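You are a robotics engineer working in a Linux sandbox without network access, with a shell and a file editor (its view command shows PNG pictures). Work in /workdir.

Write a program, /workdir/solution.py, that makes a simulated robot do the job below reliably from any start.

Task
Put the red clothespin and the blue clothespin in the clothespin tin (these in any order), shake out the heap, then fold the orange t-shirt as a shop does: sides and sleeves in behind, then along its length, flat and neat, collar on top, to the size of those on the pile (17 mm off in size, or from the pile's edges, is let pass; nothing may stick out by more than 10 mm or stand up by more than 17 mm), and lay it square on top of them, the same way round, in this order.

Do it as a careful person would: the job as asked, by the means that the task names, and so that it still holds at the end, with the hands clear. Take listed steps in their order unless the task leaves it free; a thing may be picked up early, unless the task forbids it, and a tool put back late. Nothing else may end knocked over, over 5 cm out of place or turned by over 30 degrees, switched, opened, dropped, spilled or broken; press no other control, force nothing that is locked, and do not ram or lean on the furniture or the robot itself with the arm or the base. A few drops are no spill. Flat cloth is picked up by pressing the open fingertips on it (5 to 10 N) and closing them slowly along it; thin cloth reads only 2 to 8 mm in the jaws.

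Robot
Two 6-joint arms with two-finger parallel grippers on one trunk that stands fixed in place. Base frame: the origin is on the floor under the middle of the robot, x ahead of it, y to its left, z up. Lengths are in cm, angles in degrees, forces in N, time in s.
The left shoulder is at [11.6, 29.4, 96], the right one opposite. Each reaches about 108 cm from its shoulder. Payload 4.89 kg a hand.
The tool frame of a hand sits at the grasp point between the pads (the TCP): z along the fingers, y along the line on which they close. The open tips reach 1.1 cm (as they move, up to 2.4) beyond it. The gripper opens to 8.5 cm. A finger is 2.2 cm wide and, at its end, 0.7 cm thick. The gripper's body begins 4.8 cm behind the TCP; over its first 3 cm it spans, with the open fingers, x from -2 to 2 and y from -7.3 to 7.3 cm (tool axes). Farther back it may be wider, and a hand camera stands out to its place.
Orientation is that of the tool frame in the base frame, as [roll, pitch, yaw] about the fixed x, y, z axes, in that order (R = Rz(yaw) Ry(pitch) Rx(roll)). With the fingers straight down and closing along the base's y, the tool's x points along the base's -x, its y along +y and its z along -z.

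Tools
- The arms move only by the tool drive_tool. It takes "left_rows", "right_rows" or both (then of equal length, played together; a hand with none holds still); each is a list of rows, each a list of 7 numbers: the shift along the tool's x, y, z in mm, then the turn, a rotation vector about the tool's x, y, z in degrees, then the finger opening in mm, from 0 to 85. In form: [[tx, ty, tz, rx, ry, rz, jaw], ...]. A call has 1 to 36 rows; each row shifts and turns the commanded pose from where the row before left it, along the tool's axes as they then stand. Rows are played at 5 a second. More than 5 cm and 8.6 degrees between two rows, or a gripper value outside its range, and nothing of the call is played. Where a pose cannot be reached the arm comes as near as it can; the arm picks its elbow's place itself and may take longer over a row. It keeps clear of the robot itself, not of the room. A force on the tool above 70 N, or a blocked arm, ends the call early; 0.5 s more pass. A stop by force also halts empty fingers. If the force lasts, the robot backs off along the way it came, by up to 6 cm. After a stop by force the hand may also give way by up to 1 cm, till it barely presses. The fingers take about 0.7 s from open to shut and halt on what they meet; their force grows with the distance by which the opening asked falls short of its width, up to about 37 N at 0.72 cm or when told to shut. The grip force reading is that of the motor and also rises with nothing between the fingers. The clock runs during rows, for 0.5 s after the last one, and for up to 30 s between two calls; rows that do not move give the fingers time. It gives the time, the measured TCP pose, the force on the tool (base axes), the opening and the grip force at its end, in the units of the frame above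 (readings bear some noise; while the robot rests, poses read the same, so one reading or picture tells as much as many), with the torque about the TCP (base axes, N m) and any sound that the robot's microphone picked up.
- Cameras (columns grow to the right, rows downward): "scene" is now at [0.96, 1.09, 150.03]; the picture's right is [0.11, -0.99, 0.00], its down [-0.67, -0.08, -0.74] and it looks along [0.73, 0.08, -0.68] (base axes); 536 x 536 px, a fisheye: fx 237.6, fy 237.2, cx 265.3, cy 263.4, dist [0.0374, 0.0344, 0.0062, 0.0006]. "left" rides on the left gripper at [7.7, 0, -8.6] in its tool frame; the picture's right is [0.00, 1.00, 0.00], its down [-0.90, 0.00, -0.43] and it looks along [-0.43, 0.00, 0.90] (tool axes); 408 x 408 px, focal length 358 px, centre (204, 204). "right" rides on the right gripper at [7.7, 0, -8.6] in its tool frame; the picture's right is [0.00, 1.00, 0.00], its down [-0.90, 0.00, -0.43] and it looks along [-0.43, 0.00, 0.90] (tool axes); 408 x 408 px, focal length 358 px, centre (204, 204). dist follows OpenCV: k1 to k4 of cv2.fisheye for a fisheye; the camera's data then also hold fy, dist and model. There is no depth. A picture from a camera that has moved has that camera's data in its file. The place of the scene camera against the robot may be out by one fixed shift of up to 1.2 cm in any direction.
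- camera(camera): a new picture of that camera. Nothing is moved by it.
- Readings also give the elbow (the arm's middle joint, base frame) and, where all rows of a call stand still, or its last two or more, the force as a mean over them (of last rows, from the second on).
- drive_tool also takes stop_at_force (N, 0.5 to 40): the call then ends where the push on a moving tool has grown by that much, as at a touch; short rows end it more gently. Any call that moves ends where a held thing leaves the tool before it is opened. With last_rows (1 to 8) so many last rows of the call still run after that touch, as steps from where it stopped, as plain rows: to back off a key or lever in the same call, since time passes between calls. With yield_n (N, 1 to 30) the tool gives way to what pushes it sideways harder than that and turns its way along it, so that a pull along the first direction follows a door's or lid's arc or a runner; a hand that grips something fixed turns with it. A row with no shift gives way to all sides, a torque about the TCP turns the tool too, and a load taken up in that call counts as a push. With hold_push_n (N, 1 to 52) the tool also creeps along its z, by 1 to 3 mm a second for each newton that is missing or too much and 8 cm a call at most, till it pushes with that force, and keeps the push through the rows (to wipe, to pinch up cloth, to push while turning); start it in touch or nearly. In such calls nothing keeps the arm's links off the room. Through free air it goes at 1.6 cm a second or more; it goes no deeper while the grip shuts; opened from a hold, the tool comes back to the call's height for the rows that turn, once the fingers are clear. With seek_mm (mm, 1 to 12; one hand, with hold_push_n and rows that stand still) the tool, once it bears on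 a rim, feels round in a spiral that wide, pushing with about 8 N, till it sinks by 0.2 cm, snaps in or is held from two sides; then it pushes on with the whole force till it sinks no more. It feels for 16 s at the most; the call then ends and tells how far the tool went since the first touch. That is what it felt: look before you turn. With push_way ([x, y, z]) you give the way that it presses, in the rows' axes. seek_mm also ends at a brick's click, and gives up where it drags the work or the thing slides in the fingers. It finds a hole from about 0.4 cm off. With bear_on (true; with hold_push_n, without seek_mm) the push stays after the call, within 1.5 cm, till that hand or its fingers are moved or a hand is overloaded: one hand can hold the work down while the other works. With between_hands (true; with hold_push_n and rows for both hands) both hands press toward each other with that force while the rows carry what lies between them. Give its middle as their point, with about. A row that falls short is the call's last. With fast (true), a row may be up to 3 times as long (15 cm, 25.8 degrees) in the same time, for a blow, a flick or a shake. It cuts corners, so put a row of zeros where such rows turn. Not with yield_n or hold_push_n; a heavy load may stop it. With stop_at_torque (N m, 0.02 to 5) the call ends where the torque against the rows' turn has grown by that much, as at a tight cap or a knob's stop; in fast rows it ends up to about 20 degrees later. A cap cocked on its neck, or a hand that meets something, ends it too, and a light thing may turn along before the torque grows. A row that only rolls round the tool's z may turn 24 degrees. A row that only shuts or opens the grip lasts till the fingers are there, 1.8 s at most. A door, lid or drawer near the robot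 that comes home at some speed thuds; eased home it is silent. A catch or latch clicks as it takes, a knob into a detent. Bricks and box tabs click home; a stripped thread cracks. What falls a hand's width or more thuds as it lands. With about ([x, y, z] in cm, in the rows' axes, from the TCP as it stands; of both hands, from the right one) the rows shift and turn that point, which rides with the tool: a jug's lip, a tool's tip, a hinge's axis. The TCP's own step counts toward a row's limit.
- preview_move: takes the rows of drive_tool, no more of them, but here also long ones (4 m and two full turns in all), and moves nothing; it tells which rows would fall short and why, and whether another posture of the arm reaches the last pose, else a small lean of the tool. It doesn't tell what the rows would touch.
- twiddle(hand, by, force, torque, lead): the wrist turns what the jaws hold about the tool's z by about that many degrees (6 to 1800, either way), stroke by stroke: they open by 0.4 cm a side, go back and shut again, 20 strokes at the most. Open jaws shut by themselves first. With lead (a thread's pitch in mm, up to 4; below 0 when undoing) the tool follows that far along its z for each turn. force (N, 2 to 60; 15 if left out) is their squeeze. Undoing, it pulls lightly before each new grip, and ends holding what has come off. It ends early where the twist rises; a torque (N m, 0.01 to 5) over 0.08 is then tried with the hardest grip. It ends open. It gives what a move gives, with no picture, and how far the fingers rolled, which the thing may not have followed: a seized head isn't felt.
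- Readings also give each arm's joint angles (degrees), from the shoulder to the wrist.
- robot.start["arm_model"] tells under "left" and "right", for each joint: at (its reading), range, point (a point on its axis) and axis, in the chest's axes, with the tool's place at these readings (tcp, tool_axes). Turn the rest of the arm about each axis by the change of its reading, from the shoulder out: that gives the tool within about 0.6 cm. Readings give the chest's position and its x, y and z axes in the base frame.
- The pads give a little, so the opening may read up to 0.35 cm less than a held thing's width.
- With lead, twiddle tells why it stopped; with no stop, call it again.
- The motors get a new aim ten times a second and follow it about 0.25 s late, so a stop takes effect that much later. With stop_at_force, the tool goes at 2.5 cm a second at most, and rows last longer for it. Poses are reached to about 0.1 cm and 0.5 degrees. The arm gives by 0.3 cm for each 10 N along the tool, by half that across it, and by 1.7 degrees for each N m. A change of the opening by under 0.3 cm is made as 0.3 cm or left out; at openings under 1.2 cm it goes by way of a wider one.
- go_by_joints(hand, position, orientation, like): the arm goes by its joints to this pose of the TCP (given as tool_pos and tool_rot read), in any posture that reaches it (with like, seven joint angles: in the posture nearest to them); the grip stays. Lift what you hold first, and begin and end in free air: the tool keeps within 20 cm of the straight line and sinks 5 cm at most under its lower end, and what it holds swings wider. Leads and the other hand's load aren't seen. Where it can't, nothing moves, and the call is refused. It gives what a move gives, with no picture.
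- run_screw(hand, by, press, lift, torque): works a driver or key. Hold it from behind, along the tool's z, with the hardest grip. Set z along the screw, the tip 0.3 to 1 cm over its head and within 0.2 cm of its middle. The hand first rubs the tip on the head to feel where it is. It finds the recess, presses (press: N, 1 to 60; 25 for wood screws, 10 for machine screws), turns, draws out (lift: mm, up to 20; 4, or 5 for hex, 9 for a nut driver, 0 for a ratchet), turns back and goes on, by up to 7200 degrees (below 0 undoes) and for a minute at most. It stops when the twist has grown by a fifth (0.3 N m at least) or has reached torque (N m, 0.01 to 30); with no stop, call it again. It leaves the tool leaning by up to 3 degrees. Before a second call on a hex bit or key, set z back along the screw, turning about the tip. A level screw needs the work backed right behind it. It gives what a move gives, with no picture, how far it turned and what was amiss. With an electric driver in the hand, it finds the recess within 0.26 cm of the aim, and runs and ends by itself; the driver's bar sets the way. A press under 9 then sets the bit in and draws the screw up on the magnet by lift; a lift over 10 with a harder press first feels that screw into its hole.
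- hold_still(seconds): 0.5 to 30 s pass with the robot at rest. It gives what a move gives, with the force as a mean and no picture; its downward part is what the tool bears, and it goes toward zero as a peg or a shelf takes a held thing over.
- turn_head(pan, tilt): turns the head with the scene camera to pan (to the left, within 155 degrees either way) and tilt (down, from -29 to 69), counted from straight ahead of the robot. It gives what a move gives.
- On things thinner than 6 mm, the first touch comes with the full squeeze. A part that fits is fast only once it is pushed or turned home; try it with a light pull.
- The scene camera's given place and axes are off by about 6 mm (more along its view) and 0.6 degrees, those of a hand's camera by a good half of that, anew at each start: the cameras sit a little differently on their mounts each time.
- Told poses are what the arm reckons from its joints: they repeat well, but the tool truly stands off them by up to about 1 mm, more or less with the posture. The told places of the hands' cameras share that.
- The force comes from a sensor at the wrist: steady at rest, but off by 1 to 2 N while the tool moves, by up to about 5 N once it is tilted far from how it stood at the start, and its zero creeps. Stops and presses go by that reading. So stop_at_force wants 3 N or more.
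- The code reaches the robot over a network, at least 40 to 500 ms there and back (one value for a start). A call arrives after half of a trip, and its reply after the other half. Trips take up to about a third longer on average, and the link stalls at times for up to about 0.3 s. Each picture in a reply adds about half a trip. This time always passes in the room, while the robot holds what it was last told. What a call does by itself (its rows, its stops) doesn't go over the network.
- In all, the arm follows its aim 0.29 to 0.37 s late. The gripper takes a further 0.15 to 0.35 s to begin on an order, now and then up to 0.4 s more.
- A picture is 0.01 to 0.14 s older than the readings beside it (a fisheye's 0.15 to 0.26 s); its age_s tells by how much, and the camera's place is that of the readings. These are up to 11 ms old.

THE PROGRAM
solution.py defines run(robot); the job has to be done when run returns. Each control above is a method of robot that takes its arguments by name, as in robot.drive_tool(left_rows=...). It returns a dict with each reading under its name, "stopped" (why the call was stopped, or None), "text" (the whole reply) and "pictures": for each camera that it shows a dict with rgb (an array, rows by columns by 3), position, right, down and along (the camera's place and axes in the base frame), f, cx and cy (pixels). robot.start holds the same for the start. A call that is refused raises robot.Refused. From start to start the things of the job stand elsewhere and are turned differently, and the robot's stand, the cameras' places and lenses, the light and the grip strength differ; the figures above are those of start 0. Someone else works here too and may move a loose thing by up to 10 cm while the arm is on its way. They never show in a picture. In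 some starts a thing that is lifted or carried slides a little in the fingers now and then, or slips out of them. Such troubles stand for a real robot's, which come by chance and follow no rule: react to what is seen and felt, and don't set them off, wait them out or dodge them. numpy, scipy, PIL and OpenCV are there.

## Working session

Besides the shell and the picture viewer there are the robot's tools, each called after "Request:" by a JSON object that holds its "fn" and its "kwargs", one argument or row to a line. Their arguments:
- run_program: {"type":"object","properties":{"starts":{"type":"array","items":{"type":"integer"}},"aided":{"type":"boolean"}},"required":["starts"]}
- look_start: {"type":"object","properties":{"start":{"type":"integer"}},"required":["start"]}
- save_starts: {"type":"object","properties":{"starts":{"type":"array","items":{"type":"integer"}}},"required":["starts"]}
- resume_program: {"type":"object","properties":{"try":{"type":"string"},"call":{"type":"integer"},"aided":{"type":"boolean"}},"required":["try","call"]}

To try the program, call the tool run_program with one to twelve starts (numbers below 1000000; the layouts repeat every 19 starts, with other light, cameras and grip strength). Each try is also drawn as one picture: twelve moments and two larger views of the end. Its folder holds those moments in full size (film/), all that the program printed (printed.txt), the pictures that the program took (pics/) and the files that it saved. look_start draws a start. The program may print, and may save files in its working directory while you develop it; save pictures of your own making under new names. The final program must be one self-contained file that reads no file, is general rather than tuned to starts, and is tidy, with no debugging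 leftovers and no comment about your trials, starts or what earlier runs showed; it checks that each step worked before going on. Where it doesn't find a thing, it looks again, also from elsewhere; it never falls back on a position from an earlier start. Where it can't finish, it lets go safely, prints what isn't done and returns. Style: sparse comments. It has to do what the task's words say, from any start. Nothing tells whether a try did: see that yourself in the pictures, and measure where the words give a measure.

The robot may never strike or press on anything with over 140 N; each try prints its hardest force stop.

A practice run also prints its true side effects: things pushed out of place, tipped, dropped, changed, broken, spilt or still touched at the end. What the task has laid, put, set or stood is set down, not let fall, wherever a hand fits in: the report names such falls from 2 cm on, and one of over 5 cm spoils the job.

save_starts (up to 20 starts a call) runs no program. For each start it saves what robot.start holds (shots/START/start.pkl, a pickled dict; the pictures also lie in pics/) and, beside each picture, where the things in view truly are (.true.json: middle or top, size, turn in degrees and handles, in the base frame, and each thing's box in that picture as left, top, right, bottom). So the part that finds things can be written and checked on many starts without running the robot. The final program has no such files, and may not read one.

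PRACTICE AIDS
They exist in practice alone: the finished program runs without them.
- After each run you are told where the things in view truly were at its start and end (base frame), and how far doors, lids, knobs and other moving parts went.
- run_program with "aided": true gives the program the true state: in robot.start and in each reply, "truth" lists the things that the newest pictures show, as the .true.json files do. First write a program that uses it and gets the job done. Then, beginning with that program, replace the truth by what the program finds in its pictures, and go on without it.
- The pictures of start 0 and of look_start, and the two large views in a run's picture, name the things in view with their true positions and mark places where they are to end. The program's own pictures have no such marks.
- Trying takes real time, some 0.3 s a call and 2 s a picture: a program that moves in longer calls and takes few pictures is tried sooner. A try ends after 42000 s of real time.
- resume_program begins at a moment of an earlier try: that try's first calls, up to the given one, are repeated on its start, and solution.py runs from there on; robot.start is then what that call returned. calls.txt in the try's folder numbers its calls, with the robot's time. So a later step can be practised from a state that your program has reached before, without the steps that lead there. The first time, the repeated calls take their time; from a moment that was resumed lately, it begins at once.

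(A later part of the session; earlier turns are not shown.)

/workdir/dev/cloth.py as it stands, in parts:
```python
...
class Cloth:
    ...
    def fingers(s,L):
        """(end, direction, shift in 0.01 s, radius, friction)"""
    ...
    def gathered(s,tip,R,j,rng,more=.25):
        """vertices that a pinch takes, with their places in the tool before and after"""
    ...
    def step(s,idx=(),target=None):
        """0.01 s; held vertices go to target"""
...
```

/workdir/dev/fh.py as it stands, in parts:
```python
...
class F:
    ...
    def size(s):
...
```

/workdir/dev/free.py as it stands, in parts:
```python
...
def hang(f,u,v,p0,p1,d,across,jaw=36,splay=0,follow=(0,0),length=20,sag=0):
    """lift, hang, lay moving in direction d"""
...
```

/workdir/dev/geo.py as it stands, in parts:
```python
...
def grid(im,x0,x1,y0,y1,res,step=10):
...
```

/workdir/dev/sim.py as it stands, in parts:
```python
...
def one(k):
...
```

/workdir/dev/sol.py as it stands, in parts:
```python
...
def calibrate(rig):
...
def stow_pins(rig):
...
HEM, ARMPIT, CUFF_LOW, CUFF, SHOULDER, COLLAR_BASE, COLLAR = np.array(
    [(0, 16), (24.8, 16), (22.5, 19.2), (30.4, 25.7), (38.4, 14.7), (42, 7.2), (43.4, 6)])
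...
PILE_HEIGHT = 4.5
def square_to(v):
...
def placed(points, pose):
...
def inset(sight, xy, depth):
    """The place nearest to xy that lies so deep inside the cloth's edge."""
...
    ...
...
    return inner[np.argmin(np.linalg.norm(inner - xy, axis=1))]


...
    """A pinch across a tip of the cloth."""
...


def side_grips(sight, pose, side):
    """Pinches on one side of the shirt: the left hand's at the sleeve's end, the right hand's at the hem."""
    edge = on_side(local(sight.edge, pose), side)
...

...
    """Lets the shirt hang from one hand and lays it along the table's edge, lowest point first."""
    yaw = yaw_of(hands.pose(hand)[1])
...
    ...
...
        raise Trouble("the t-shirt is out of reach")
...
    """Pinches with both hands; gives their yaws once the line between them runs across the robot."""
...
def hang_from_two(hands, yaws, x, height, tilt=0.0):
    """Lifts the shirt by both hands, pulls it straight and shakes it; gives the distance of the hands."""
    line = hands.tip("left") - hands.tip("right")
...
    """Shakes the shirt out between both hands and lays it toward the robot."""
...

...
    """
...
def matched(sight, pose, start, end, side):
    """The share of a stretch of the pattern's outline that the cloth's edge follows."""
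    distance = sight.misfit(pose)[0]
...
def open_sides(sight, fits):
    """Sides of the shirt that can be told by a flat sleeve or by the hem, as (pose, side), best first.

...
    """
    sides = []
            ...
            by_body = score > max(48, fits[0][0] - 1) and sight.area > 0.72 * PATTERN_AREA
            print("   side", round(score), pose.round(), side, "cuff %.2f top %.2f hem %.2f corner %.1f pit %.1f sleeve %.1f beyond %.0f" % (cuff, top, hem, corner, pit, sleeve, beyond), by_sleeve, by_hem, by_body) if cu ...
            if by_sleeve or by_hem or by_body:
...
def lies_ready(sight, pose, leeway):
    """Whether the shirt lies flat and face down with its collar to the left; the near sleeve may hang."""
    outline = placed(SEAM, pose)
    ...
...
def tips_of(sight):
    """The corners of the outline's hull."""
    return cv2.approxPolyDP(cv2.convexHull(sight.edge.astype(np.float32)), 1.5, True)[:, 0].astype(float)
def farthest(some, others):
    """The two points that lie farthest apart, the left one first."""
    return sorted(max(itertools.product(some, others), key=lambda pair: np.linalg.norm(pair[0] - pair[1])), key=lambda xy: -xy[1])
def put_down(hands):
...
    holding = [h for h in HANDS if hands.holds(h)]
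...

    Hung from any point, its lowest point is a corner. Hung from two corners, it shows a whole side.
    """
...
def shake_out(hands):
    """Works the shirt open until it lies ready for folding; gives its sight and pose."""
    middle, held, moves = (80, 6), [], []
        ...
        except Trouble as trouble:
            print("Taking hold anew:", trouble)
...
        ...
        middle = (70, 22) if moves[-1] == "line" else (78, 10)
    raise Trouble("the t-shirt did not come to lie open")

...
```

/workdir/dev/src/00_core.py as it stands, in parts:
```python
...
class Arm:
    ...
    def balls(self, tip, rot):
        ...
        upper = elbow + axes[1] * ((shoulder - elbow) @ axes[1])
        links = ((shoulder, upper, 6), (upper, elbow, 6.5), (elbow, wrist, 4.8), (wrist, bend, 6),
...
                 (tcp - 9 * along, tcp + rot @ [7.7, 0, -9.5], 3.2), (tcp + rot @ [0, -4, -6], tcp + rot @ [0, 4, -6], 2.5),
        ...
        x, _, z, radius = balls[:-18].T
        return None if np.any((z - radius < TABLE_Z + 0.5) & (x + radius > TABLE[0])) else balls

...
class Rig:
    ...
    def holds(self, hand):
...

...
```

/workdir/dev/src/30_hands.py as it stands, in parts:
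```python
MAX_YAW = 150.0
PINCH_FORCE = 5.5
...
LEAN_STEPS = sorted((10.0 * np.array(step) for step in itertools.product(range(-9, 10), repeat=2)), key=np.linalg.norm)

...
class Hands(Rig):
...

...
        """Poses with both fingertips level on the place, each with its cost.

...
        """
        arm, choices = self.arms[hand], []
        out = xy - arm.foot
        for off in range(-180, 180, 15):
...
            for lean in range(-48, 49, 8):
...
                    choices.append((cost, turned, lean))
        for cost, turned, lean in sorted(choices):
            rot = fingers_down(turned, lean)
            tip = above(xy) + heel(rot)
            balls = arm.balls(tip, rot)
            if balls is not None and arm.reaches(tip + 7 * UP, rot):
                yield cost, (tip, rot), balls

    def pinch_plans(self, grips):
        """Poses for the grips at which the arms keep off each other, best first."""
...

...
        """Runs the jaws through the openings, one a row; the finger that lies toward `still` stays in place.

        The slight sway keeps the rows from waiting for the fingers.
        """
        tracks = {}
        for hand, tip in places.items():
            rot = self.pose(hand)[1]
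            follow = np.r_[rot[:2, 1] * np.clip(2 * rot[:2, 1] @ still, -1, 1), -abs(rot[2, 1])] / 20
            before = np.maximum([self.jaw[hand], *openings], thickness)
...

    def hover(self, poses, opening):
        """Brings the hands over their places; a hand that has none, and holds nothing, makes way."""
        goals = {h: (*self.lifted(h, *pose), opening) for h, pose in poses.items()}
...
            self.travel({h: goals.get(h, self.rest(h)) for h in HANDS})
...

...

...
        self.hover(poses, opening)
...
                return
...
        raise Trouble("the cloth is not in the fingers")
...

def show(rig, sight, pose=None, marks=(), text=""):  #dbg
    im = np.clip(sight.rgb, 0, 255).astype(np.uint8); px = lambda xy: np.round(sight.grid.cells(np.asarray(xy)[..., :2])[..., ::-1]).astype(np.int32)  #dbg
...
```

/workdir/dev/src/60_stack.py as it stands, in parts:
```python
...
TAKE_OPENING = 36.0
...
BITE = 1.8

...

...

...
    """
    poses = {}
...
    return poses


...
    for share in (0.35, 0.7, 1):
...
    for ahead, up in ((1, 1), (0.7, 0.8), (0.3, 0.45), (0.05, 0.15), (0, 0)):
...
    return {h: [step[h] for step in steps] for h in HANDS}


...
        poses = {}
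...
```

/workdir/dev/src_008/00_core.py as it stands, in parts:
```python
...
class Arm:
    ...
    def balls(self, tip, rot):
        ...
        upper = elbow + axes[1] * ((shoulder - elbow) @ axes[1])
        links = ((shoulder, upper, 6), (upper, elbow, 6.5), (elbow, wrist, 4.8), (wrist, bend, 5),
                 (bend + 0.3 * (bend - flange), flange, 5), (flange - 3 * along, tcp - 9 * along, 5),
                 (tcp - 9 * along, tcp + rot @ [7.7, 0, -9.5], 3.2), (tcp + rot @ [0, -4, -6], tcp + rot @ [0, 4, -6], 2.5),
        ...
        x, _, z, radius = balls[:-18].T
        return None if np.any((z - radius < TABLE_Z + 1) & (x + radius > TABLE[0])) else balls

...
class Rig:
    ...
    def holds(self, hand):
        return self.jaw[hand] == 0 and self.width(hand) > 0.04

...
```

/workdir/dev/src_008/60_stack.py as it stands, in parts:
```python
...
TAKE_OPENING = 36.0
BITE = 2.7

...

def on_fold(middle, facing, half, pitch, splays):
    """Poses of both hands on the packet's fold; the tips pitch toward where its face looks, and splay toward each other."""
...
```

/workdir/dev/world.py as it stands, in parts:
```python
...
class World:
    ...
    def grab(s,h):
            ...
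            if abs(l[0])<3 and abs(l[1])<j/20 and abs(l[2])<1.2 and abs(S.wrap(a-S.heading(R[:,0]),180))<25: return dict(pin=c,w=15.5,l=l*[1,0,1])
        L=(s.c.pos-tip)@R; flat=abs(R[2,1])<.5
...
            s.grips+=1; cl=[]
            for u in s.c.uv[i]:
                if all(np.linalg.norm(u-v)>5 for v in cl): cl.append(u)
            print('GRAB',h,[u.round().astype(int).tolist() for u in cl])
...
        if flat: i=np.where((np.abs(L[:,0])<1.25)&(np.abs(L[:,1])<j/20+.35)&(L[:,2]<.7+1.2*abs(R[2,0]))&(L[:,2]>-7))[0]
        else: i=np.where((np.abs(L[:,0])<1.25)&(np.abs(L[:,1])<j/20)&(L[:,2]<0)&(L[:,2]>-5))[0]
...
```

```bash
cd /workdir/dev; cp -r src src_008; python3 - <<'E'
import re
def sub(f,a,b,n=1):
    s=open(f).read(); assert s.count(a)>=1,(f,a); open(f,'w').write(s.replace(a,b) if n==0 else s.replace(a,b,n))
f='src/00_core.py'
sub(f,"""(elbow, wrist, 4.8), (wrist, bend, 5),
                 (bend + 0.3 * (bend - flange), flange, 5), (flange - 3 * along, tcp - 9 * along, 5),""","""(elbow, wrist, 4.8), (wrist, bend, 6),
                 (bend + 0.3 * (bend - flange), flange, 6), (flange - 4 * along, tcp - 9 * along, 5),""")
sub(f,"(z - radius < TABLE_Z + 1)","(z - radius < TABLE_Z + 0.5)")
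sub(f,"return self.jaw[hand] == 0 and self.width(hand) > 0.04","return self.jaw[hand] < 4 and self.width(hand) > 0.05")
f='src/30_hands.py'
s=open(f).read()
a=s.index("    def pinch_poses"); b=s.index("    def pinch_plans")
s=s[:a]+'''    def pinch_poses(self, hand, xy, closing, yaw=0.0, care=0.6):
        """Poses with both fingertips level on the place, each with its cost.

        The best is upright, near the given yaw, and closes along the given heading; `care` weighs that last wish.
        """
        arm, choices = self.arms[hand], []
        out = xy - arm.foot
        for off in range(-180, 180, 15):
            turned = wrap(closing - 90 + off + 10) - 10
            for lean in range(-48, 49, 8):
                if abs(turned) <= (MAX_YAW if care < 1 else 182) and np.linalg.norm(out) < 94 + 0.45 * lean * (way(turned) @ unit(out)):
                    cost = 0.7 * abs(lean) + care * abs(wrap(off, 180)) + 0.3 * max(abs(turned - yaw) - 45, 0)
                    choices.append((cost, turned, lean))
        for cost, turned, lean in sorted(choices):
            rot = fingers_down(turned, lean)
            tip = above(xy) + heel(rot)
            balls = arm.balls(tip, rot)
            if balls is not None and arm.reaches(tip + 7 * UP, rot):
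                yield cost, (tip, rot), balls

'''+s[b:]
a=s.index("    def stroke"); b=s.index("def show")
s=s[:a]+'''    def stroke(self, places, openings, still=(0, 0), thickness=0, lifts=(), **options):
        """Runs the jaws through the openings, one a row; the finger that lies toward `still` stays in place.

        The slight sway keeps the rows from waiting for the fingers.
        """
        tracks = {}
        for hand, tip in places.items():
            rot = self.pose(hand)[1]
            follow = np.r_[rot[:2, 1] * np.clip(2 * rot[:2, 1] @ still, -1, 1), -abs(rot[2, 1])] / 20
            before = np.maximum([self.jaw[hand], *openings], thickness)
            track = [(tip + 0.04 * (-1) ** i * rot[:, 0] + (before[0] - before[i]) * follow, rot, jaw) for i, jaw in enumerate(openings)]
            tracks[hand] = track + [(track[-1][0] + lift * UP, rot, V.get("lifted", openings[-1])) for lift in lifts]
        self.play(tracks, **options)

    def hover(self, poses, opening):
        """Brings the hands over their places; a hand that has none, and holds nothing, makes way."""
        goals = {h: (*self.lifted(h, *pose), opening) for h, pose in poses.items()}
        if not any(self.holds(h) for h in HANDS):
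            self.travel({h: goals.get(h, self.rest(h)) for h in HANDS})
        elif self.move({h: [goal] for h, goal in goals.items()}):
            raise Trouble("the arms are in each other's way")

    def close_on_cloth(self, hands, opening, **how):
        openings = [*np.arange(opening, 12, -5.5), *V.get("shut", (0, 0, 0))]
        self.stroke({h: self.pressed(h, PINCH_FORCE) for h in hands}, openings, **how, **V.get("how", {}))

    def pinch(self, poses, opening, deeper, **how):
        """Presses the open fingertips on the cloth and closes them along it; a hand that stays empty tries deeper in."""
        self.hover(poses, opening)
        for heights in ((4.2,), (3, 3, 3), (3, 3, 3)):
            self.move({h: [(tip + z * UP, rot, opening) for z in (*heights, 1.5, 0.4, 0)] for h, (tip, rot) in poses.items()})
            if V.get("peek"): [self.look(h) for h in poses]  #dbg
            self.close_on_cloth(poses, opening, **how)
            if V.get("peek"): [self.look(h) for h in poses]  #dbg
            poses = {h: (tip + np.r_[deeper[h], 0], rot) for h, (tip, rot) in poses.items() if not self.holds(h)}
            for key in ("shut", "how", "lifted"): V.pop(key, None)  #dbg
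            if not poses:
                return
            print("MISSED", list(poses))  #dbg
            opening += 4
        raise Trouble("the cloth is not in the fingers")

    def let_go(self, hands, smooth=False):
        """Opens the fingers; done on the cloth, that smooths out the pinch."""
        if smooth:
            self.move({h: [(above(self.tip(h), heel(self.pose(h)[1])[2] + 0.1),)] for h in hands}, step=0.6)
            self.stroke({h: self.pressed(h, 3) for h in hands}, (0, 14, 22, 30, 30))
        else:
            self.stroke({h: self.tip(h) for h in hands}, (26, 26))

    def carry(self, routes, **options):
        """Moves what the hands hold, and makes sure that they still do."""
        stopped = self.move(routes, **options)
        if not all(self.holds(h) for h in routes):
            raise Trouble("the cloth slipped from the fingers")
        if stopped and "stop_at_force" not in options:
            raise Trouble(stopped)

    def pull_taut(self):
        """Draws the hands apart until the cloth is straight between them; gives their distance."""
        line = self.tip("left") - self.tip("right")
        room = (56 - np.linalg.norm(line)) / 2
        self.carry({h: [(self.tip(h) + SIDE[h] * room * unit(line),)] for h in HANDS}, step=0.5, stop_at_force=3)
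        return np.linalg.norm(self.tip("left") - self.tip("right")) - STRETCH

    def shake(self, places):
        swings = [np.array([-3.0, 0, -2.0]) * k for k in (0, 2, 2, 0, 0, 2, 2, 0, 0)]
        self.play({h: [(tip + swing, self.pose(h)[1], 0) for swing in swings] for h, tip in places.items()}, fast=True)
        if not all(self.holds(h) for h in places):
            raise Trouble("the cloth slipped from the fingers")


'''+s[b:]
s=s.replace("PINCH_FORCE = 5.5\n","PINCH_FORCE = 5.5\nSTRETCH = 2.0\n")
open(f,'w').write(s)
E
cat > src/40_unfold.py <<'E'


FLAT = np.array([74.0, -10.5, 90.0])
DRAG = 10.0
TOP_EDGE = unit(SHOULDER - CUFF)
OPENING = 26.0


def on_side(point, side):
    return np.asarray(point) * [1, side]


def inset(sight, xy, depth):
    """The place nearest to xy that lies so deep inside the cloth's edge."""
    inner = sight.grid.xy[np.abs(sight.depth - min(depth, sight.depth.max())) < 0.15]
    inner = inner[inner[:, 0] > TABLE[0] + 1.8]
    if not len(inner):
        raise Trouble("the t-shirt is not on the table")
    return inner[np.argmin(np.linalg.norm(inner - xy, axis=1))]


def into_cloth(sight, xy):
    return unit(sight.points[np.linalg.norm(sight.points - xy, axis=1) < 5].mean(0) - xy)


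def tip_grip(sight, tip, depth=1.3):
    """A pinch across a tip of the cloth."""
    inward = into_cloth(sight, tip)
    return inset(sight, tip + 1.5 * depth * inward, depth), heading(inward) + 90


def side_grips(sight, pose, side):
    """Pinches on one side of the shirt: the left hand's at the sleeve's end, the right hand's at the hem."""
    edge = on_side(local(sight.edge, pose), side)
    grips = {}
    for hand, corner, along, outward in (("left", CUFF, TOP_EDGE, (0.1, 1)), ("right", HEM, np.array([1.0, 0]), (-0.8, 0.6))):
        found = edge[np.argmin(np.linalg.norm(edge - corner - 5 * np.array(outward), axis=1))]
        xy = inset(sight, placed(on_side(found + 2 * along, side), pose), 1.4)
        grips[hand] = (xy, pose[2] + heading(on_side(along, side)) + 90)
    return grips


def take(hands, sight, poses):
    deeper = {h: 1.5 * into_cloth(sight, (tip - heel(rot))[:2]) for h, (tip, rot) in poses.items()}
    hands.pinch(poses, OPENING, deeper, lifts=(1.5, 4.5))


def lay_in_line(hands, hand):
    """Lets the shirt hang from one hand and lays it along the table's edge, lowest point first."""
    yaw = yaw_of(hands.pose(hand)[1])
    start, end, height = ((72, -8), (68, 47), 54) if hand == "left" else ((70, 28), (66, -12), 42)
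    top = hands.leaning(hand, above(start, height), yaw)
    idle = OTHER[hand]
    if not hands.clear({hand: [top]}, margin=8):
        hands.move({idle: [(hands.tip(idle) + 4 * UP,), hands.rest(idle)]})
    hands.carry({hand: [top]})
    hands.shake({hand: top[0]})
    hands.carry({hand: [hands.leaning(hand, above(end, 2), yaw)]})
    hands.let_go([hand])


def take_crossed(hands, sight, wishes, twist):
    """Pinches the nearer point and carries it round the other one, until the other hand gets at that."""
    near, far = sorted(HANDS, key=lambda h: wishes[h][0][0])
    pivot = wishes[far][0]
    radius = min(np.linalg.norm(wishes[near][0] - pivot), 28)
    first = hands.plan_pinch({near: wishes[near]})
    if first is None:
        raise Trouble("the t-shirt is out of reach")
    resting = hands.rest(far)
    for _, pose, _ in itertools.islice(hands.pinch_poses(far, *wishes[far]), 0, 40, 4):
        for angle in range(20, 91, 10):
            aside = hands.leaning(near, above(pivot + radius * way(180 - SIDE[near] * angle), 6), yaw_of(first[near][1]) + twist / 2)
            route = {far: [(), hands.lifted(far, *pose), pose], near: [aside]}
            if aside[0][0] > TABLE[0] - 4 and hands.clear(route, {far: resting, **first}, 4):
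                take(hands, sight, first)
                hands.carry({near: [aside]})
                take(hands, sight, {far: pose})
                return {far: pose, **first}
    raise Trouble("the t-shirt is out of reach")


def take_two(hands, sight, grips):
    """Pinches with both hands; gives their yaws once the line between them runs across the robot."""
    twist = wrap(90 - heading(grips["left"][0] - grips["right"][0]))
    wishes = {h: (*grips[h], -60 * SIDE[h] - twist) for h in HANDS}
    poses = hands.plan_pinch(wishes) if abs(twist) < 105 else None
    if poses:
        take(hands, sight, poses)
    else:
        print("CROSSED", round(twist))  #dbg
        poses = take_crossed(hands, sight, wishes, twist)
    return {h: yaw_of(poses[h][1]) + twist for h in HANDS}


def hang_from_two(hands, yaws, x, height, tilt=0.0):
    """Lifts the shirt by both hands, pulls it straight and shakes it; gives the distance of the hands."""
    line = hands.tip("left") - hands.tip("right")
    span, middle = np.linalg.norm(line), (hands.tip("left") + hands.tip("right"))[:2] / 2
    start = {h: yaw_of(hands.pose(h)[1]) for h in HANDS}

    def at(hand, share, apart):
        level, rise = way(share * tilt)
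        arm = SIDE[hand] * apart / 2 * np.r_[level * way(heading(line) + share * wrap(90 - heading(line))), rise]
        return above(middle + share * ((x, 7) - middle), 5 + share * (height - 5)) + arm

    routes = {h: [hands.leaning(h, at(h, u, span), start[h] + u * (yaws[h] - start[h])) for u in (0.33, 0.67)] for h in HANDS}
    for h in HANDS:
        routes[h].append((at(h, 1, span), hands.leaning(h, at(h, 1, span) + [2, 0, 2], yaws[h])[1]))
    hands.carry(routes)
    span = hands.pull_taut()
    print("SPAN", span)  #dbg
    hands.shake({h: at(h, 1, span) for h in HANDS})
    return span


def spread(hands, sight, grips):
    """Shakes the shirt out between both hands and lays it toward the robot."""
    yaws = take_two(hands, sight, grips)
    span = hang_from_two(hands, yaws, 96, 36)
    hands.carry({h: [hands.leaning(h, above((63, 10 + SIDE[h] * span / 2), 1.5), yaws[h])] for h in HANDS})
    hands.let_go(HANDS)


def lay_sideways(hands, sight, grips):
    """Shakes the shirt out by one side and draws it over the table's edge, collar to the left.

    If it comes to lie face up, it is drawn on until its other side can be taken.
    """
    yaws = take_two(hands, sight, grips)
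    tilt = V.get("tilt", 4)
    span = hang_from_two(hands, yaws, 68, 48, tilt)

    def at(x, height, slant, apart=span, hanging=False):
        length, lead = apart * way(slant)
        right = above((x, FLAT[1] + 2), height)
        places = {"left": right + ((0, length, lead) if hanging else (lead, length, 0)), "right": right}
        return {h: hands.leaning(h, places[h], yaws[h] - slant) for h in HANDS}

    x, slant, eased = FLAT[0] + 15.3, V.get("slant", 14), max(span - 1.5, min(span, 30))
    steps = [at(50, 42, tilt, hanging=True), at(50, 4, tilt, hanging=True), at(60, 3, tilt), at(x - 4, 3, tilt), at(x, 1, slant, eased)]
    hands.carry({h: [step[h] for step in steps] for h in HANDS}, step=4.8)
    turned_up = face_up(Sight([hands.look("scene")]), FLAT)
    if turned_up:
        hands.carry({h: [place] for h, place in at(x + DRAG, 1.5, slant + 3, eased).items()})
    hands.let_go(HANDS, smooth=not turned_up)


def matched(sight, pose, start, end, side):
    """The share of a stretch of the pattern's outline that the cloth's edge follows."""
    distance = sight.misfit(pose)[0]
    points = on_side(SEAM, side)
    between = np.linalg.norm(points - start, axis=1) + np.linalg.norm(points - end, axis=1) < np.linalg.norm(end - start) + 0.3
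    return np.mean(distance[between] < 1.3)


def face_up(sight, pose):
    """Whether the print shows on the chest."""
    return np.sum(np.linalg.norm(sight.ink - placed((26, 0), pose), axis=1) < 9) * sight.grid.cell ** 2 > 3


def open_sides(sight, fits):
    """Sides of the shirt that can be told by a flat sleeve or by the hem, as (pose, side), best first.

    The side by which it will come to lie face down counts more.
    """
    sides = []
    for score, pose in fits[:6]:
        beyond = sight.beyond(pose)
        hem = min(matched(sight, pose, on_side(HEM, -1), HEM, 1), max(matched(sight, pose, HEM, HEM + (12, 0), side) for side in (1, -1)))
        for side in (1, -1):
            cuff, top = matched(sight, pose, CUFF_LOW, CUFF, side), matched(sight, pose, CUFF, COLLAR_BASE, side)
            corner, pit, sleeve = sight.grid.read(sight.depth, placed(on_side([HEM, ARMPIT + (-4.5, 1.5), CUFF], side), pose))
            by_sleeve = min(cuff, top) > 0.35 and score + 20 * (cuff + top) > 64 and corner > -10 and pit < -0.6 and beyond < 60
            by_hem = hem > 0.78 and score > max(28, fits[0][0] - 4) and beyond < 110 and sleeve > -10
            by_body = score > max(48, fits[0][0] - 1) and sight.area > 0.72 * PATTERN_AREA
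            print("   side", round(score), pose.round(), side, "cuff %.2f top %.2f hem %.2f corner %.1f pit %.1f sleeve %.1f beyond %.0f" % (cuff, top, hem, corner, pit, sleeve, beyond), by_sleeve, by_hem, by_body) if cuff + top > 0.8 or hem > 0.7 or score == fits[0][0] else 0  #dbg
            if by_sleeve or by_hem or by_body:
                turns_down = (side > 0) == face_up(sight, pose) and min(corner, sleeve) > -4
                sides.append((score + 20 * (cuff + top + by_sleeve) + (corner + sleeve) / 2 + turns_down * (70 if by_body else 10), pose, side))
    return [(pose, side) for _, pose, side in sorted(sides, key=lambda entry: -entry[0])]


def lies_ready(sight, pose, leeway):
    """Whether the shirt lies flat and face down with its collar to the left; the near sleeve may hang."""
    outline = placed(SEAM, pose)
    misses = np.abs(sight.grid.read(sight.depth, outline))
    at_neck = misses[(SEAM[:, 0] > SHOULDER[0]) & (np.abs(SEAM[:, 1]) < 11)].max()
    body = misses[(outline[:, 0] > TABLE[0] + 1) & (SEAM[:, 0] < CUFF_LOW[0] - 2)]
    sleeve = sight.grid.read(sight.depth, placed((31, -20), pose))[0]
    placed_well = abs(wrap(pose[2] - FLAT[2])) < 14 and np.abs(placed((20, 0), pose) - placed((20, 0), FLAT)).max() < 5
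    if placed_well: print("   ready?", pose.round(1), "neck %.1f body %.2f %.2f sleeve %.1f" % (at_neck, body.mean(), body.max(), sleeve), face_up(sight, pose))  #dbg
    return placed_well and not face_up(sight, pose) and sleeve > 0 and max(at_neck / 1.5, body.mean() / 0.8, body.max() / 3) < leeway


def tips_of(sight):
    """The corners of the outline's hull."""
    return cv2.approxPolyDP(cv2.convexHull(sight.edge.astype(np.float32)), 1.5, True)[:, 0].astype(float)


def farthest(some, others):
    """The two points that lie farthest apart, the left one first."""
    return sorted(max(itertools.product(some, others), key=lambda pair: np.linalg.norm(pair[0] - pair[1])), key=lambda xy: -xy[1])


def put_down(hands):
    """Lays whatever the hands still hold on the table and opens them; gives the hands that held something."""
    holding = [h for h in HANDS if hands.holds(h)]
    if len(holding) == 1:
        hands.let_go([OTHER[holding[0]]])
        with contextlib.suppress(Trouble):
            lay_in_line(hands, holding[0])
    still = [h for h in HANDS if hands.holds(h)]
    if still:
        middle = np.mean([hands.tip(h) for h in still], 0)
        stops = [above((70, 8), 30), above((84, 8), 3)] if middle[2] > TABLE_Z + 8 or middle[0] < 75 else [above(middle, 2)]
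        hands.move({h: [hands.leaning(h, hands.tip(h) - middle + stop, yaw_of(hands.pose(h)[1])) for stop in stops] for h in still})
    if min(hands.jaw.values()) < 4:
        hands.let_go(HANDS)
    return holding


def next_move(hands, sight, fits, moves, held):
    """What to do with the shirt next, and by which grips.

    Hung from any point, its lowest point is a corner. Hung from two corners, it shows a whole side.
    """
    def in_reach(grips):
        return all(hands.plan_pinch({h: grip}) for h, grip in grips.items())

    if moves[-4:] != ["side"] * 4 and moves[-2:] != ["side", "failed"]:
        grips = next(filter(in_reach, (side_grips(sight, *side) for side in open_sides(sight, fits))), None)
        if grips:
            return "side", grips
    tips = tips_of(sight)
    fresh = [tip for tip in tips if all(np.linalg.norm(tip - xy) > 10 for xy in held)] or list(tips)
    ends = farthest(fresh, fresh)
    across = moves[-1:] != ["line"] and float(np.linalg.norm(ends[0] - ends[1])) > 29
    ends = ends if across else farthest(fresh, tips)
    grips = {h: tip_grip(sight, end) for h, end in zip(HANDS, ends)}
    worn = moves[-2 - across:] == ["spread"] * (2 + across) or moves[-2:] == ["spread", "failed"]
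    if len(moves) > 1 and not worn and (across or np.linalg.norm(ends[0] - ends[1]) > 34) and in_reach(grips):
        return "spread", grips
    fresh.sort(key=lambda tip: -min(np.linalg.norm(tip - xy) for xy in held or [sight.middle]))
    depth = 3.0 if sight.area < 0.23 * PATTERN_AREA else 1.3
    grips = next(filter(in_reach, ({h: tip_grip(sight, tip, depth)} for h in HANDS for tip in fresh)), None)
    if grips is None:
        raise Trouble("the t-shirt is out of reach")
    return "line", grips


def shake_out(hands):
    """Works the shirt open until it lies ready for folding; gives its sight and pose."""
    middle, held, moves = (80, 6), [], []
    for _ in range(V.get("rounds", 18)):
        sight = hands.survey(middle)
        if not sight.whole:
            sight = hands.survey(sight.middle)
        fits = sight.fits() if sight.area > 0.4 * PATTERN_AREA else []
        if moves[-1:] == ["side"]:
            fits = sorted(((score + 8 * (abs(wrap(pose[2] - FLAT[2])) < 25), pose) for score, pose in fits), key=lambda fit: -fit[0])
        if fits and lies_ready(sight, fits[0][1], 1 + V.get("leeway", 0.2) * max(moves.count("side") - 1, 0)):
            return sight, fits[0][1]
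        if time.time() - T0 > V.get("wall", 1e9): break  #dbg
        move, grips = next_move(hands, sight, fits, moves, held)
        show(hands, sight, fits[0][1] if move == "side" else None, grips.values(), move)  #dbg
        if V.get("shuts"): V.update(V["shuts"].pop(0)); print("SHUT", {key: V.get(key) for key in ("shut", "how", "lifted")})  #dbg
        moves.append(move)
        try:
            if move == "side":
                lay_sideways(hands, sight, grips)
            elif move == "spread":
                spread(hands, sight, grips)
            else:
                take(hands, sight, hands.plan_pinch(grips))
                lay_in_line(hands, *grips)
            held = [hands.tip(h)[:2] for h in grips]
        except Trouble as trouble:
            print("Taking hold anew:", trouble)
            laid = put_down(hands)
            moves.append("line" if len(laid) == 1 else "failed")
            held = [hands.tip(h)[:2] for h in laid] or [xy for xy, _ in grips.values()]
        middle = (70, 22) if moves[-1] == "line" else (78, 10)
    raise Trouble("the t-shirt did not come to lie open")
E
cat > src/50_fold.py <<'E'


STRIP_X = 84.0
SIZE_LIMIT = 1.7


def fold_route(hands, poses, shifts, crease, inward, level, bend, arch):
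    """Routes that lay what the hands pinch over the crease and then go on out of it, or None.

    The fingers let go at the height `level`; `bend` is the length that the crease takes up.
    """
    wishes = {}
    for hand, (tip, rot) in poses.items():
        start = (tip - heel(rot))[:2] + shifts[hand]
        reach = (crease - start) @ inward - bend / 2
        arc = [way(angle) for angle in (0, 45, 90, 135, 180)]
        shares = [(1 - cos) / 2 for cos, _ in arc]
        heights = [max(1 + share * (level - 1), min(0.8 * reach, arch) * sin) for share, (_, sin) in zip(shares, arc)]
        places = [above(start + heel(rot)[:2] / 2 + 2 * share * reach * inward, z) for share, z in zip(shares, heights)]
        places[0][2] = tip[2] + 1
        places += [places[-1] + np.r_[run * inward, rise] for run, rise in ((3, 0.3), (3.5, 5))]
        leans = [lean_of(rot) + share * (-V.get("fold_lean", 35) * inward - lean_of(rot)) for share in [*shares, 1, 1]]
        wishes[hand] = [(place, yaw_of(rot), lean) for place, lean in zip(places, leans)]
    return hands.plan_route(poses, wishes)


def plan_fold(hands, grips, route_from):
    """The best poses for the grips from which the hands can go through the fold."""
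    for poses in itertools.islice(hands.pinch_plans(grips), 0, 90, 6):
        if route_from(poses):
            return poses
    raise Trouble("the fold is out of reach")


def fold_over(hands, routes, inward):
    if routes is None:
        raise Trouble("the fold is out of reach")
    print("FOLD", {h: [(p.round(1).tolist(), lean_of(r).round().tolist(), round(yaw_of(r))) for p, r in routes[h]] for h in HANDS})  #dbg
    hands.carry({h: routes[h][:-2] for h in HANDS}, step=3)
    hands.look("left"); hands.look("right")  #dbg
    hands.move({h: [(hands.tip(h) + np.r_[run * inward, 0], None, 18) for run in (0.1, 0.2, 0.6)] + routes[h][-2:] for h in HANDS}, step=2.5)


def corner_near(sight, pose, corner, outward):
    """Where the cloth has the pattern's corner, in the pose's axes."""
    edge = local(sight.edge, pose)
    return edge[np.argmin(np.linalg.norm(edge - corner - 5 * unit(outward), axis=1))]


def draw_out(hands, pose, shifts, drag):
    """Draws the pinched shirt away from the robot, onto the table; gives its new pose, as the head sees it move."""
    before = Sight([hands.look("scene")]).refined(pose)
    poses = {h: hands.pose(h) for h in HANDS}
    wishes = {h: [(tip + np.r_[u * (shifts[h] + drag), 0.8], yaw_of(rot), lean_of(rot)) for u in (0.1, 1)] for h, (tip, rot) in poses.items()}
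    routes = hands.plan_route(poses, wishes)
    if routes is None:
        raise Trouble("the fold is out of reach")
    hands.carry(routes, step=3)
    expected = np.r_[drag, 0]
    lag = Sight([hands.look("scene")]).refined(before + expected) - before - expected
    print("DRAWN", (before - pose).round(1), lag.round(1))  #dbg
    return pose + expected + lag * np.all(np.abs(lag) < (4, 3, 7))


def fold_side(hands, sight, pose, side, crease, drag=0.0):
    """Folds one side in, with its sleeve, along the line through two points given in the pose's axes."""
    def line(pose):
        start, end = placed(crease, pose)
        return start, -side * square_to(unit(end - start))

    start, inward = line(pose)
    depth, grips, shifts = V.get("fold_inset", 1.4), {}, {}
    for hand, corner, outward, within in (("left", CUFF, (0.1, 1), (-0.5, -depth - 0.7)), ("right", HEM, (-1, 1), (1.5, -depth))):
        found = corner_near(sight, pose, on_side(corner, side), on_side(outward, side))
        due = placed(on_side(corner, side), pose)
        short = (due - placed(found, pose)) * (due[0] > TABLE[0] + 0.5)
        grips[hand] = (inset(sight, placed(found + on_side(within, side), pose), depth), heading(inward), -90 * SIDE[hand])
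        shifts[hand] = short * np.clip(np.linalg.norm(short) - 0.8, 0, 1)
        print("   corner", hand, found.round(1))  #dbg
    show(hands, sight, pose, grips.values(), "fold %d" % side)  #dbg
    shape = (2.0 + 0.2 * side, 0.8, 10)
    drawn = {h: shifts[h] - drag * inward for h in HANDS}
    poses = plan_fold(hands, grips, lambda poses: fold_route(hands, poses, drawn, start - drag * inward, inward, *shape))
    hands.pinch(poses, V.get("fold_opening", 23), {h: 0.5 * inward for h in HANDS}, still=inward)
    if drag > 1:
        pose = draw_out(hands, pose, shifts, -drag * inward)
        shifts = {h: 0 for h in HANDS}
    fold_over(hands, fold_route(hands, {h: hands.pose(h) for h in HANDS}, shifts, *line(pose), *shape), inward)
    return pose


def fold_sides(hands, sight, pose, width):
    """Folds both sides in; gives the heading of the strip that is left.

    The strip narrows toward the hem, so that its lower half will lie hidden behind the upper one.
    """
    marks, widths = np.array([0, 40.0]), width - np.array(V.get("narrow", (3.5, 0.5)))
    drag = max(STRIP_X - placed((30, 0), pose)[0], 0)
    pose = fold_side(hands, sight, pose, -1, np.c_[marks, -widths / 2], drag)
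    sight = hands.survey((80, 10))
    print("HEAD SAID", pose.round(1))  #dbg
    pose = sight.refined(pose)
    edge = np.polyval(side_line(sight.edge, pose, -1, 4, 37), marks)
    print("FAR EDGE off", (edge + widths / 2).round(1).tolist(), pose.round(1))  #dbg
    if np.any(np.abs(edge + widths / 2) > V.get("limit", (3.5, 2.2))):
        raise Trouble("the first side lies askew")
    fold_side(hands, sight, pose, 1, np.c_[marks, edge + widths])
    return pose[2] + heading((marks[1], edge[1] - edge[0]))


def fold_length(hands, angle, length, width):
    """Lays the hem over onto the shoulders; gives the packet's pose (middle of the fold, heading to the collar) and size."""
    sight = hands.survey((80, 10), 38, 0.5)
    strip, long, wide = squared(sight.edge, angle)
    print("STRIP", strip.round(1), long, wide, [np.round(side_line(sight.edge, strip, s, 4, 37), 3) for s in (1, -1)])  #dbg
    if abs(wide - width) > V.get("limit", SIZE_LIMIT + 0.5):
        raise Trouble("the sides are not folded to size")
    strip[:2] = placed((long - COLLAR[0], 0), strip)
    inward, opening, edge = way(strip[2]), V.get("hem_opening", 28), local(sight.edge, strip)
    grips, shifts = {}, {}
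    for hand, side in zip(HANDS, (-1, 1)):
        across = side_line(sight.edge, strip, side, 2, 14)[1] - side * V.get("hem_within", 1.7)
        hem = np.median(edge[(np.abs(edge[:, 1] - across) < 1) & (edge[:, 0] < 20), 0])
        grips[hand] = (placed((hem + opening / 20 - V.get("outside", 0.5), across), strip), strip[2], 90 * side - 90, 2.0)
        shifts[hand] = -max(hem - 0.6, 0) * inward
        print("   hem", hand, round(hem, 1), round(across, 1))  #dbg
    show(hands, sight, strip, grips.values(), "length")  #dbg

    def route_from(poses):
        return fold_route(hands, poses, shifts, placed((COLLAR[0] - length, 0), strip), inward, 3.0, 1.6, 15)

    V["peek"] = True  #dbg
    hands.pinch(plan_fold(hands, grips, route_from), opening, {h: 0.8 * inward for h in HANDS}, still=inward)
    V["peek"] = False  #dbg
    fold_over(hands, route_from({h: hands.pose(h) for h in HANDS}), inward)
    sight = hands.survey((80, 20), 34, 0.9)
    packet, long, wide = squared(sight.edge, strip[2])
    show(hands, sight, None, (), "packet %.1f x %.1f" % (long, wide))  #dbg
    if max(abs(long - length), abs(wide - width)) > V.get("limit", SIZE_LIMIT + 0.5):
        raise Trouble("the t-shirt is not folded to size")
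    sides = [side_line(sight.edge, packet, side, 0.1 * long, 0.8 * long)[1] for side in (1, -1)]
    print("PACKET", packet.round(1), np.round(sides, 1))  #dbg
    return np.r_[placed((0, np.mean(sides)), packet), packet[2]], long, sides[0] - sides[1]
E
python3 - <<'E'
f='/workdir/dev/src/60_stack.py'
s=open(f).read()
s=s[:s.index("def on_fold")].replace("BITE = 2.7","TAKE_LEAN = 22.0\nBITE = 1.8")+'''def carried(hold, middle, facing, pitch, droop=0.0):
    """Poses of both hands, moved as one with the fold that they hold.

    The tips pitch toward where the packet's face looks. With droop the fold's ends sink, which keeps the sides shut.
    """
    poses = {}
    for hand, (tip, rot) in hold.items():
        lean = Rotation.from_rotvec([-SIDE[hand] * droop * V.get("roll", 12), -pitch, 0], degrees=True).as_matrix()
        poses[hand] = (middle + turn(UP, facing) @ turn([0, -1, 0], pitch) @ tip, turn(UP, facing) @ lean @ turn(UP, SIDE[hand] * droop * V.get("curl", 10)) @ rot)
    return poses


def laying_route(poses, packet, long, pile, pitch):
    """Waypoints from the hold on the packet's fold to over the pile, and on until it lies there."""
    fold = np.mean([local(tip[:2], packet)[0] for tip, _ in poses.values()])
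    facing, start = packet[2] - 180, placed((long / 2, 0), packet)
    back = turn(UP, -facing)
    hold = {h: (back @ (tip - above(placed((fold, 0), packet), 0.8)), back @ rot) for h, (tip, rot) in poses.items()}
    end, over = placed((BITE - long / 2, 0), pile), placed((long / 2 - 2.5 + V.get("beyond", 3.0), 0), pile)
    low, high = PILE_HEIGHT + 1.8, PILE_HEIGHT + long - BITE - 1.8
    steps = [carried(hold, above(placed((fold + 1, 0), packet), 4), facing, 0), carried(hold, above(start, long - 4), facing + 4, TAKE_LEAN, 1)]
    for share in (0.35, 0.7, 1):
        middle = above(start + share * (over - start), high + 3.5 - 1.5 * share)
        steps.append(carried(hold, middle, facing + share * (pile[2] - facing), TAKE_LEAN + np.sqrt(share) * pitch, 1))
    for ahead, up in ((1, 1), (0.7, 0.8), (0.3, 0.45), (0.05, 0.15), (0, 0)):
        middle = above(end + ahead * (over - end), low + up * (high - low))
        steps.append(carried(hold, middle, pile[2], TAKE_LEAN + pitch + (1 - up) * (60 - pitch), min(V.get("droop", 0.2) + 1.5 * up, 1)))
    return {h: [step[h] for step in steps] for h in HANDS}


def plan_take(hands, packet, long, wide, pile):
    """Poses from which the outer fingers slide along the table into the packet's fold, and a pitch to carry it at."""
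    half = wide / 2 - V.get("within", 3.6)
    frame = turn(UP, packet[2] - 180) @ turn([0, 1, 0], TAKE_LEAN)
    for apart, left in itertools.product((30, 34, 38, 42, 46), range(9, -16, -3)):
        poses = {}
        for hand, splay in zip(HANDS, (left, apart - left)):
            rot = frame @ fingers_down(-90 * SIDE[hand], splay)
            level = heel(rot)[2] / 2 + abs(rot[2, 1]) * (TAKE_OPENING / 20 + 0.7) - 0.1
            poses[hand] = (above(placed((TAKE_OPENING / 20 - 0.8, -SIDE[hand] * half), packet), level) + heel(rot) / 2, rot)
        if hands.clear({h: [(tip + (0.3, 0, -0.5),), (tip + 8 * UP,)] for h, (tip, _) in poses.items()}, poses, 2.8):
            for pitch in (V.get("pitch", 52), 60, 44):
                if hands.clear(laying_route(poses, packet, long, pile, pitch), poses, 2.3):
                    print("TAKE", apart, left, pitch, half)  #dbg
                    return poses, pitch
    raise Trouble("the folded t-shirt is out of reach")


def lay_on_pile(hands, packet, long, wide, pile):
    """Lets the packet hang from its fold, and draws it onto the pile collar first, so that it turns face up."""
    poses, pitch = plan_take(hands, packet, long, wide, pile)
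    inward = way(packet[2])
    V["peek"] = True  #dbg
    hands.pinch(poses, TAKE_OPENING, {h: 0.3 * inward for h in HANDS}, still=inward, thickness=11)
    V["peek"] = False  #dbg
    routes = laying_route({h: hands.pose(h) for h in HANDS}, packet, long, pile, pitch)
    print("LAY", {h: [(p.round(1).tolist(), lean_of(r).round().tolist(), round(yaw_of(r))) for p, r in routes[h]] for h in HANDS})  #dbg
    hands.carry({h: routes[h][:5] for h in HANDS}, step=4)
    hands.look("scene"); hands.look("left"); hands.look("right")  #dbg
    hands.carry({h: routes[h][5:] for h in HANDS}, step=2.5)
    hands.look("scene"); hands.look("left"); hands.look("right")  #dbg
    away = [(0, 0.1), (0, 0.3), (0, 0.5), (4.5, 0.8), (7, 5)]
    hands.move({h: [(hands.tip(h) + np.r_[-run * way(pile[2]), rise], None, 10 * hands.width(h) + 14) for run, rise in away] for h in HANDS}, step=2)


def see_stack(hands, middle):
    """The pose (middle, heading to the collar), length and width of the t-shirt on the pile."""
    sight = Sight([look_down(hands, middle[:2], aside) for aside in (4, -4)], PILE_HEIGHT + 1.0)
    laid, long, wide = squared(sight.edge, middle[2])
    show(hands, sight, None, (), "stack %.1f x %.1f" % (long, wide))  #dbg
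    return np.r_[placed((long / 2, 0), laid), laid[2]], long, wide


def corners(pose, length, width):
    return placed([(u * length / 2, v * width / 2) for u in (-1, 1) for v in (1, -1)], pose)


def slide_pile(hands, pile, goal, leeway, find):
    """Pushes the pile on its board until `find` sees it at the goal; gives its pose there."""
    for _ in range(5):
        if np.abs(pile - goal)[:2].max() < leeway:
            return pile
        push_board(hands, pile, goal)
        pile = find(goal)
    raise Trouble("the pile's board does not slide into place")


def draw_near(hands, pile):
    """Slides the pile to where both hands reach over it; gives its pose there."""
    angle = min(pile[2], 14)
    goal = np.array([np.clip(pile[0] - (LAYING_Y - pile[1]) * np.tan(np.radians(pile[2] + angle) / 2), 76, 82.5), LAYING_Y, angle])
    return slide_pile(hands, pile, goal, 2.5, lambda near: see_pile(hands, near[:2])[0])
'''
open(f,'w').write(s)
E
cat > e6.py <<'E'


SHUTS = [dict(shut=(1, 1, 1), lifted=0), dict(shut=(9, 4, 4), lifted=0), dict(how=dict(fast=True)), dict(shut=(2, 2, 2)), dict(shut=(0.3, 0.3, 0.3)), dict(shut=(7, 3.5, 3.5, 0, 0))]
VARIANTS = [
    dict(), dict(outside=0.1, fold_inset=0.8), dict(within=3.0, tilt=8),
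    dict(outside=-0.5, curl=0, roll=6), dict(fold_inset=0.8, droop=0.7), dict(hem_opening=34, fold_lean=50),
    dict(within=4.2, tilt=8), dict(outside=0.1, narrow=(2, 0.5)), dict(fold_inset=0.8, beyond=1.0),
    dict(hem_within=2.6), dict(fold_lean=50, curl=0, roll=6), dict(hem_opening=34, droop=0.7)]


def report(h, pile, length, width, tag):
    laid, long, wide = see_stack(h, pile)
    print("MISSES", tag, round(long, 1), round(wide, 1), local(laid[:2], pile).round(1), round(laid[2] - pile[2], 1), (local(corners(laid, long, wide), pile) - corners(np.zeros(3), length, width)).round(1).tolist())
    return round(long, 1), round(wide, 1), local(laid[:2], pile).round(1).tolist(), round(laid[2] - pile[2], 1)


def side_push(h, pile, width):
    for u in (-5.5, 5.0):
        def at(v, z):
            return {k: above(placed((u, SIDE[k] * v), pile), z) for k in HANDS}
        inner = at(width / 2 + 0.3, PILE_HEIGHT + 0.25)
        poses = h.plan_pinch({k: (inner[k][:2], pile[2], -90 * SIDE[k], 3.0) for k in HANDS})
        if poses is None:
            print("no push", u); continue
        up = {k: heel(poses[k][1]) * (0, 0, 1) for k in HANDS}
        h.travel({k: (at(width / 2 + 4.5, 12)[k], poses[k][1], 50) for k in HANDS})
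        h.move({k: [(at(width / 2 + 4.5, PILE_HEIGHT + 0.25)[k] + up[k],)] for k in HANDS}, step=2.5)
        h.move({k: [(inner[k] + up[k],), (), (at(width / 2 + 4.5, PILE_HEIGHT + 0.6)[k] + up[k],), (at(width / 2 + 5, 11)[k],)] for k in HANDS}, step=1.8)


def pat(h, pile):
    for u, v in ((2, 0), (-5, 0)):
        tip, rot = h.plan_pinch({"right": (placed((u, v), pile), pile[2] + 90)})["right"]
        h.travel({"right": (tip + 12 * UP, rot, 45), "left": h.rest("left")})
        h.move({"right": [(tip + (PILE_HEIGHT + z) * UP,) for z in (4, 2, 1.2, 0.9)]})
        h.move({"right": [(tip + 12 * UP,)]})


def experiment(robot, k):
    V.update(dict(limit=4.0, leeway=0.3, wall=6600, rounds=12, shuts=[SHUTS[k % 6], SHUTS[(k + 1 + k // 6) % 6]])); V.update(VARIANTS[k % 12]); print(V)
    h = Hands(robot)
    if getattr(robot, "skip_pins", False) is not True:
        calibrate(h)
        try:
            stow_pins(h)
        except Trouble as t:
            print("PINS FAILED", t)
    else:
        V.pop("shuts")
    home, length, width = see_pile(h)
    sight, pose = shake_out(h)
    angle = fold_sides(h, sight, pose, width)
    packet = fold_length(h, angle, length + 0.3, width)
    pile = draw_near(h, see_pile(h, home[:2])[0])
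    lay_on_pile(h, *packet, pile)
    result = [report(h, pile, length, width, "laid")]
    if time.time() - T0 < 8000:
        side_push(h, pile, width)
        result.append(report(h, pile, length, width, "pushed"))
    if time.time() - T0 < 8200:
        pat(h, pile)
        report(h, pile, length, width, "patted")
    return result
E
python3 - <<'E'
f='/workdir/dev/world.py'
s=open(f).read()
s=s.replace("""        L=(s.c.pos-tip)@R; flat=abs(R[2,1])<.5
""","""        L=(s.c.pos-tip)@R; flat=abs(R[2,1])<.5
        if not os.environ.get('OLD'):
            i,a,b=s.c.gathered(tip,R,j,s.rng); o=s.hold[S.OTHER[h]]
            if len(i) and o and 'i' in o: k=~np.isin(i,o['i']); i,a,b=i[k],a[k],b[k]
            if not len(i) or s.rng.random()<s.miss: return dict(w=0)
            s.grips+=1; cl=[]
            for u in s.c.uv[i]:
                if all(np.linalg.norm(u-v)>5 for v in cl): cl.append(u)
            print('GRAB',h,[u.round().astype(int).tolist() for u in cl])
            return dict(i=i,a=a,b=b,j=j,w=np.clip(len(i)*.6,1.2,8),u=0,flat=flat)
""")
open(f,'w').write(s)
E
time python3 sim.py e6.py "pins_done=True,bend=.9,kc=.12,ky=.15,th=.38" 0 1 2 3 4 5
```

```text
0 t262 busy157 real97 grips19 EXC Trouble('the t-shirt did not come to lie open') @shake_out []
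1 t319 busy196 real121 grips21 EXC Trouble('the t-shirt did not come to lie open') @shake_out []
2 t284 busy177 real109 grips22 EXC Trouble('the t-shirt did not come to lie open') @shake_out []
3 t284 busy171 real111 grips18 EXC Trouble('the t-shirt did not come to lie open') @shake_out []
4 t274 busy162 real102 grips19 EXC Trouble('the t-shirt did not come to lie open') @shake_out []
5 t301 busy186 real111 grips22 EXC Trouble('the t-shirt did not come to lie open') @shake_out []

real	5m46.189s
user	10m19.045s
sys	0m1.486s
```

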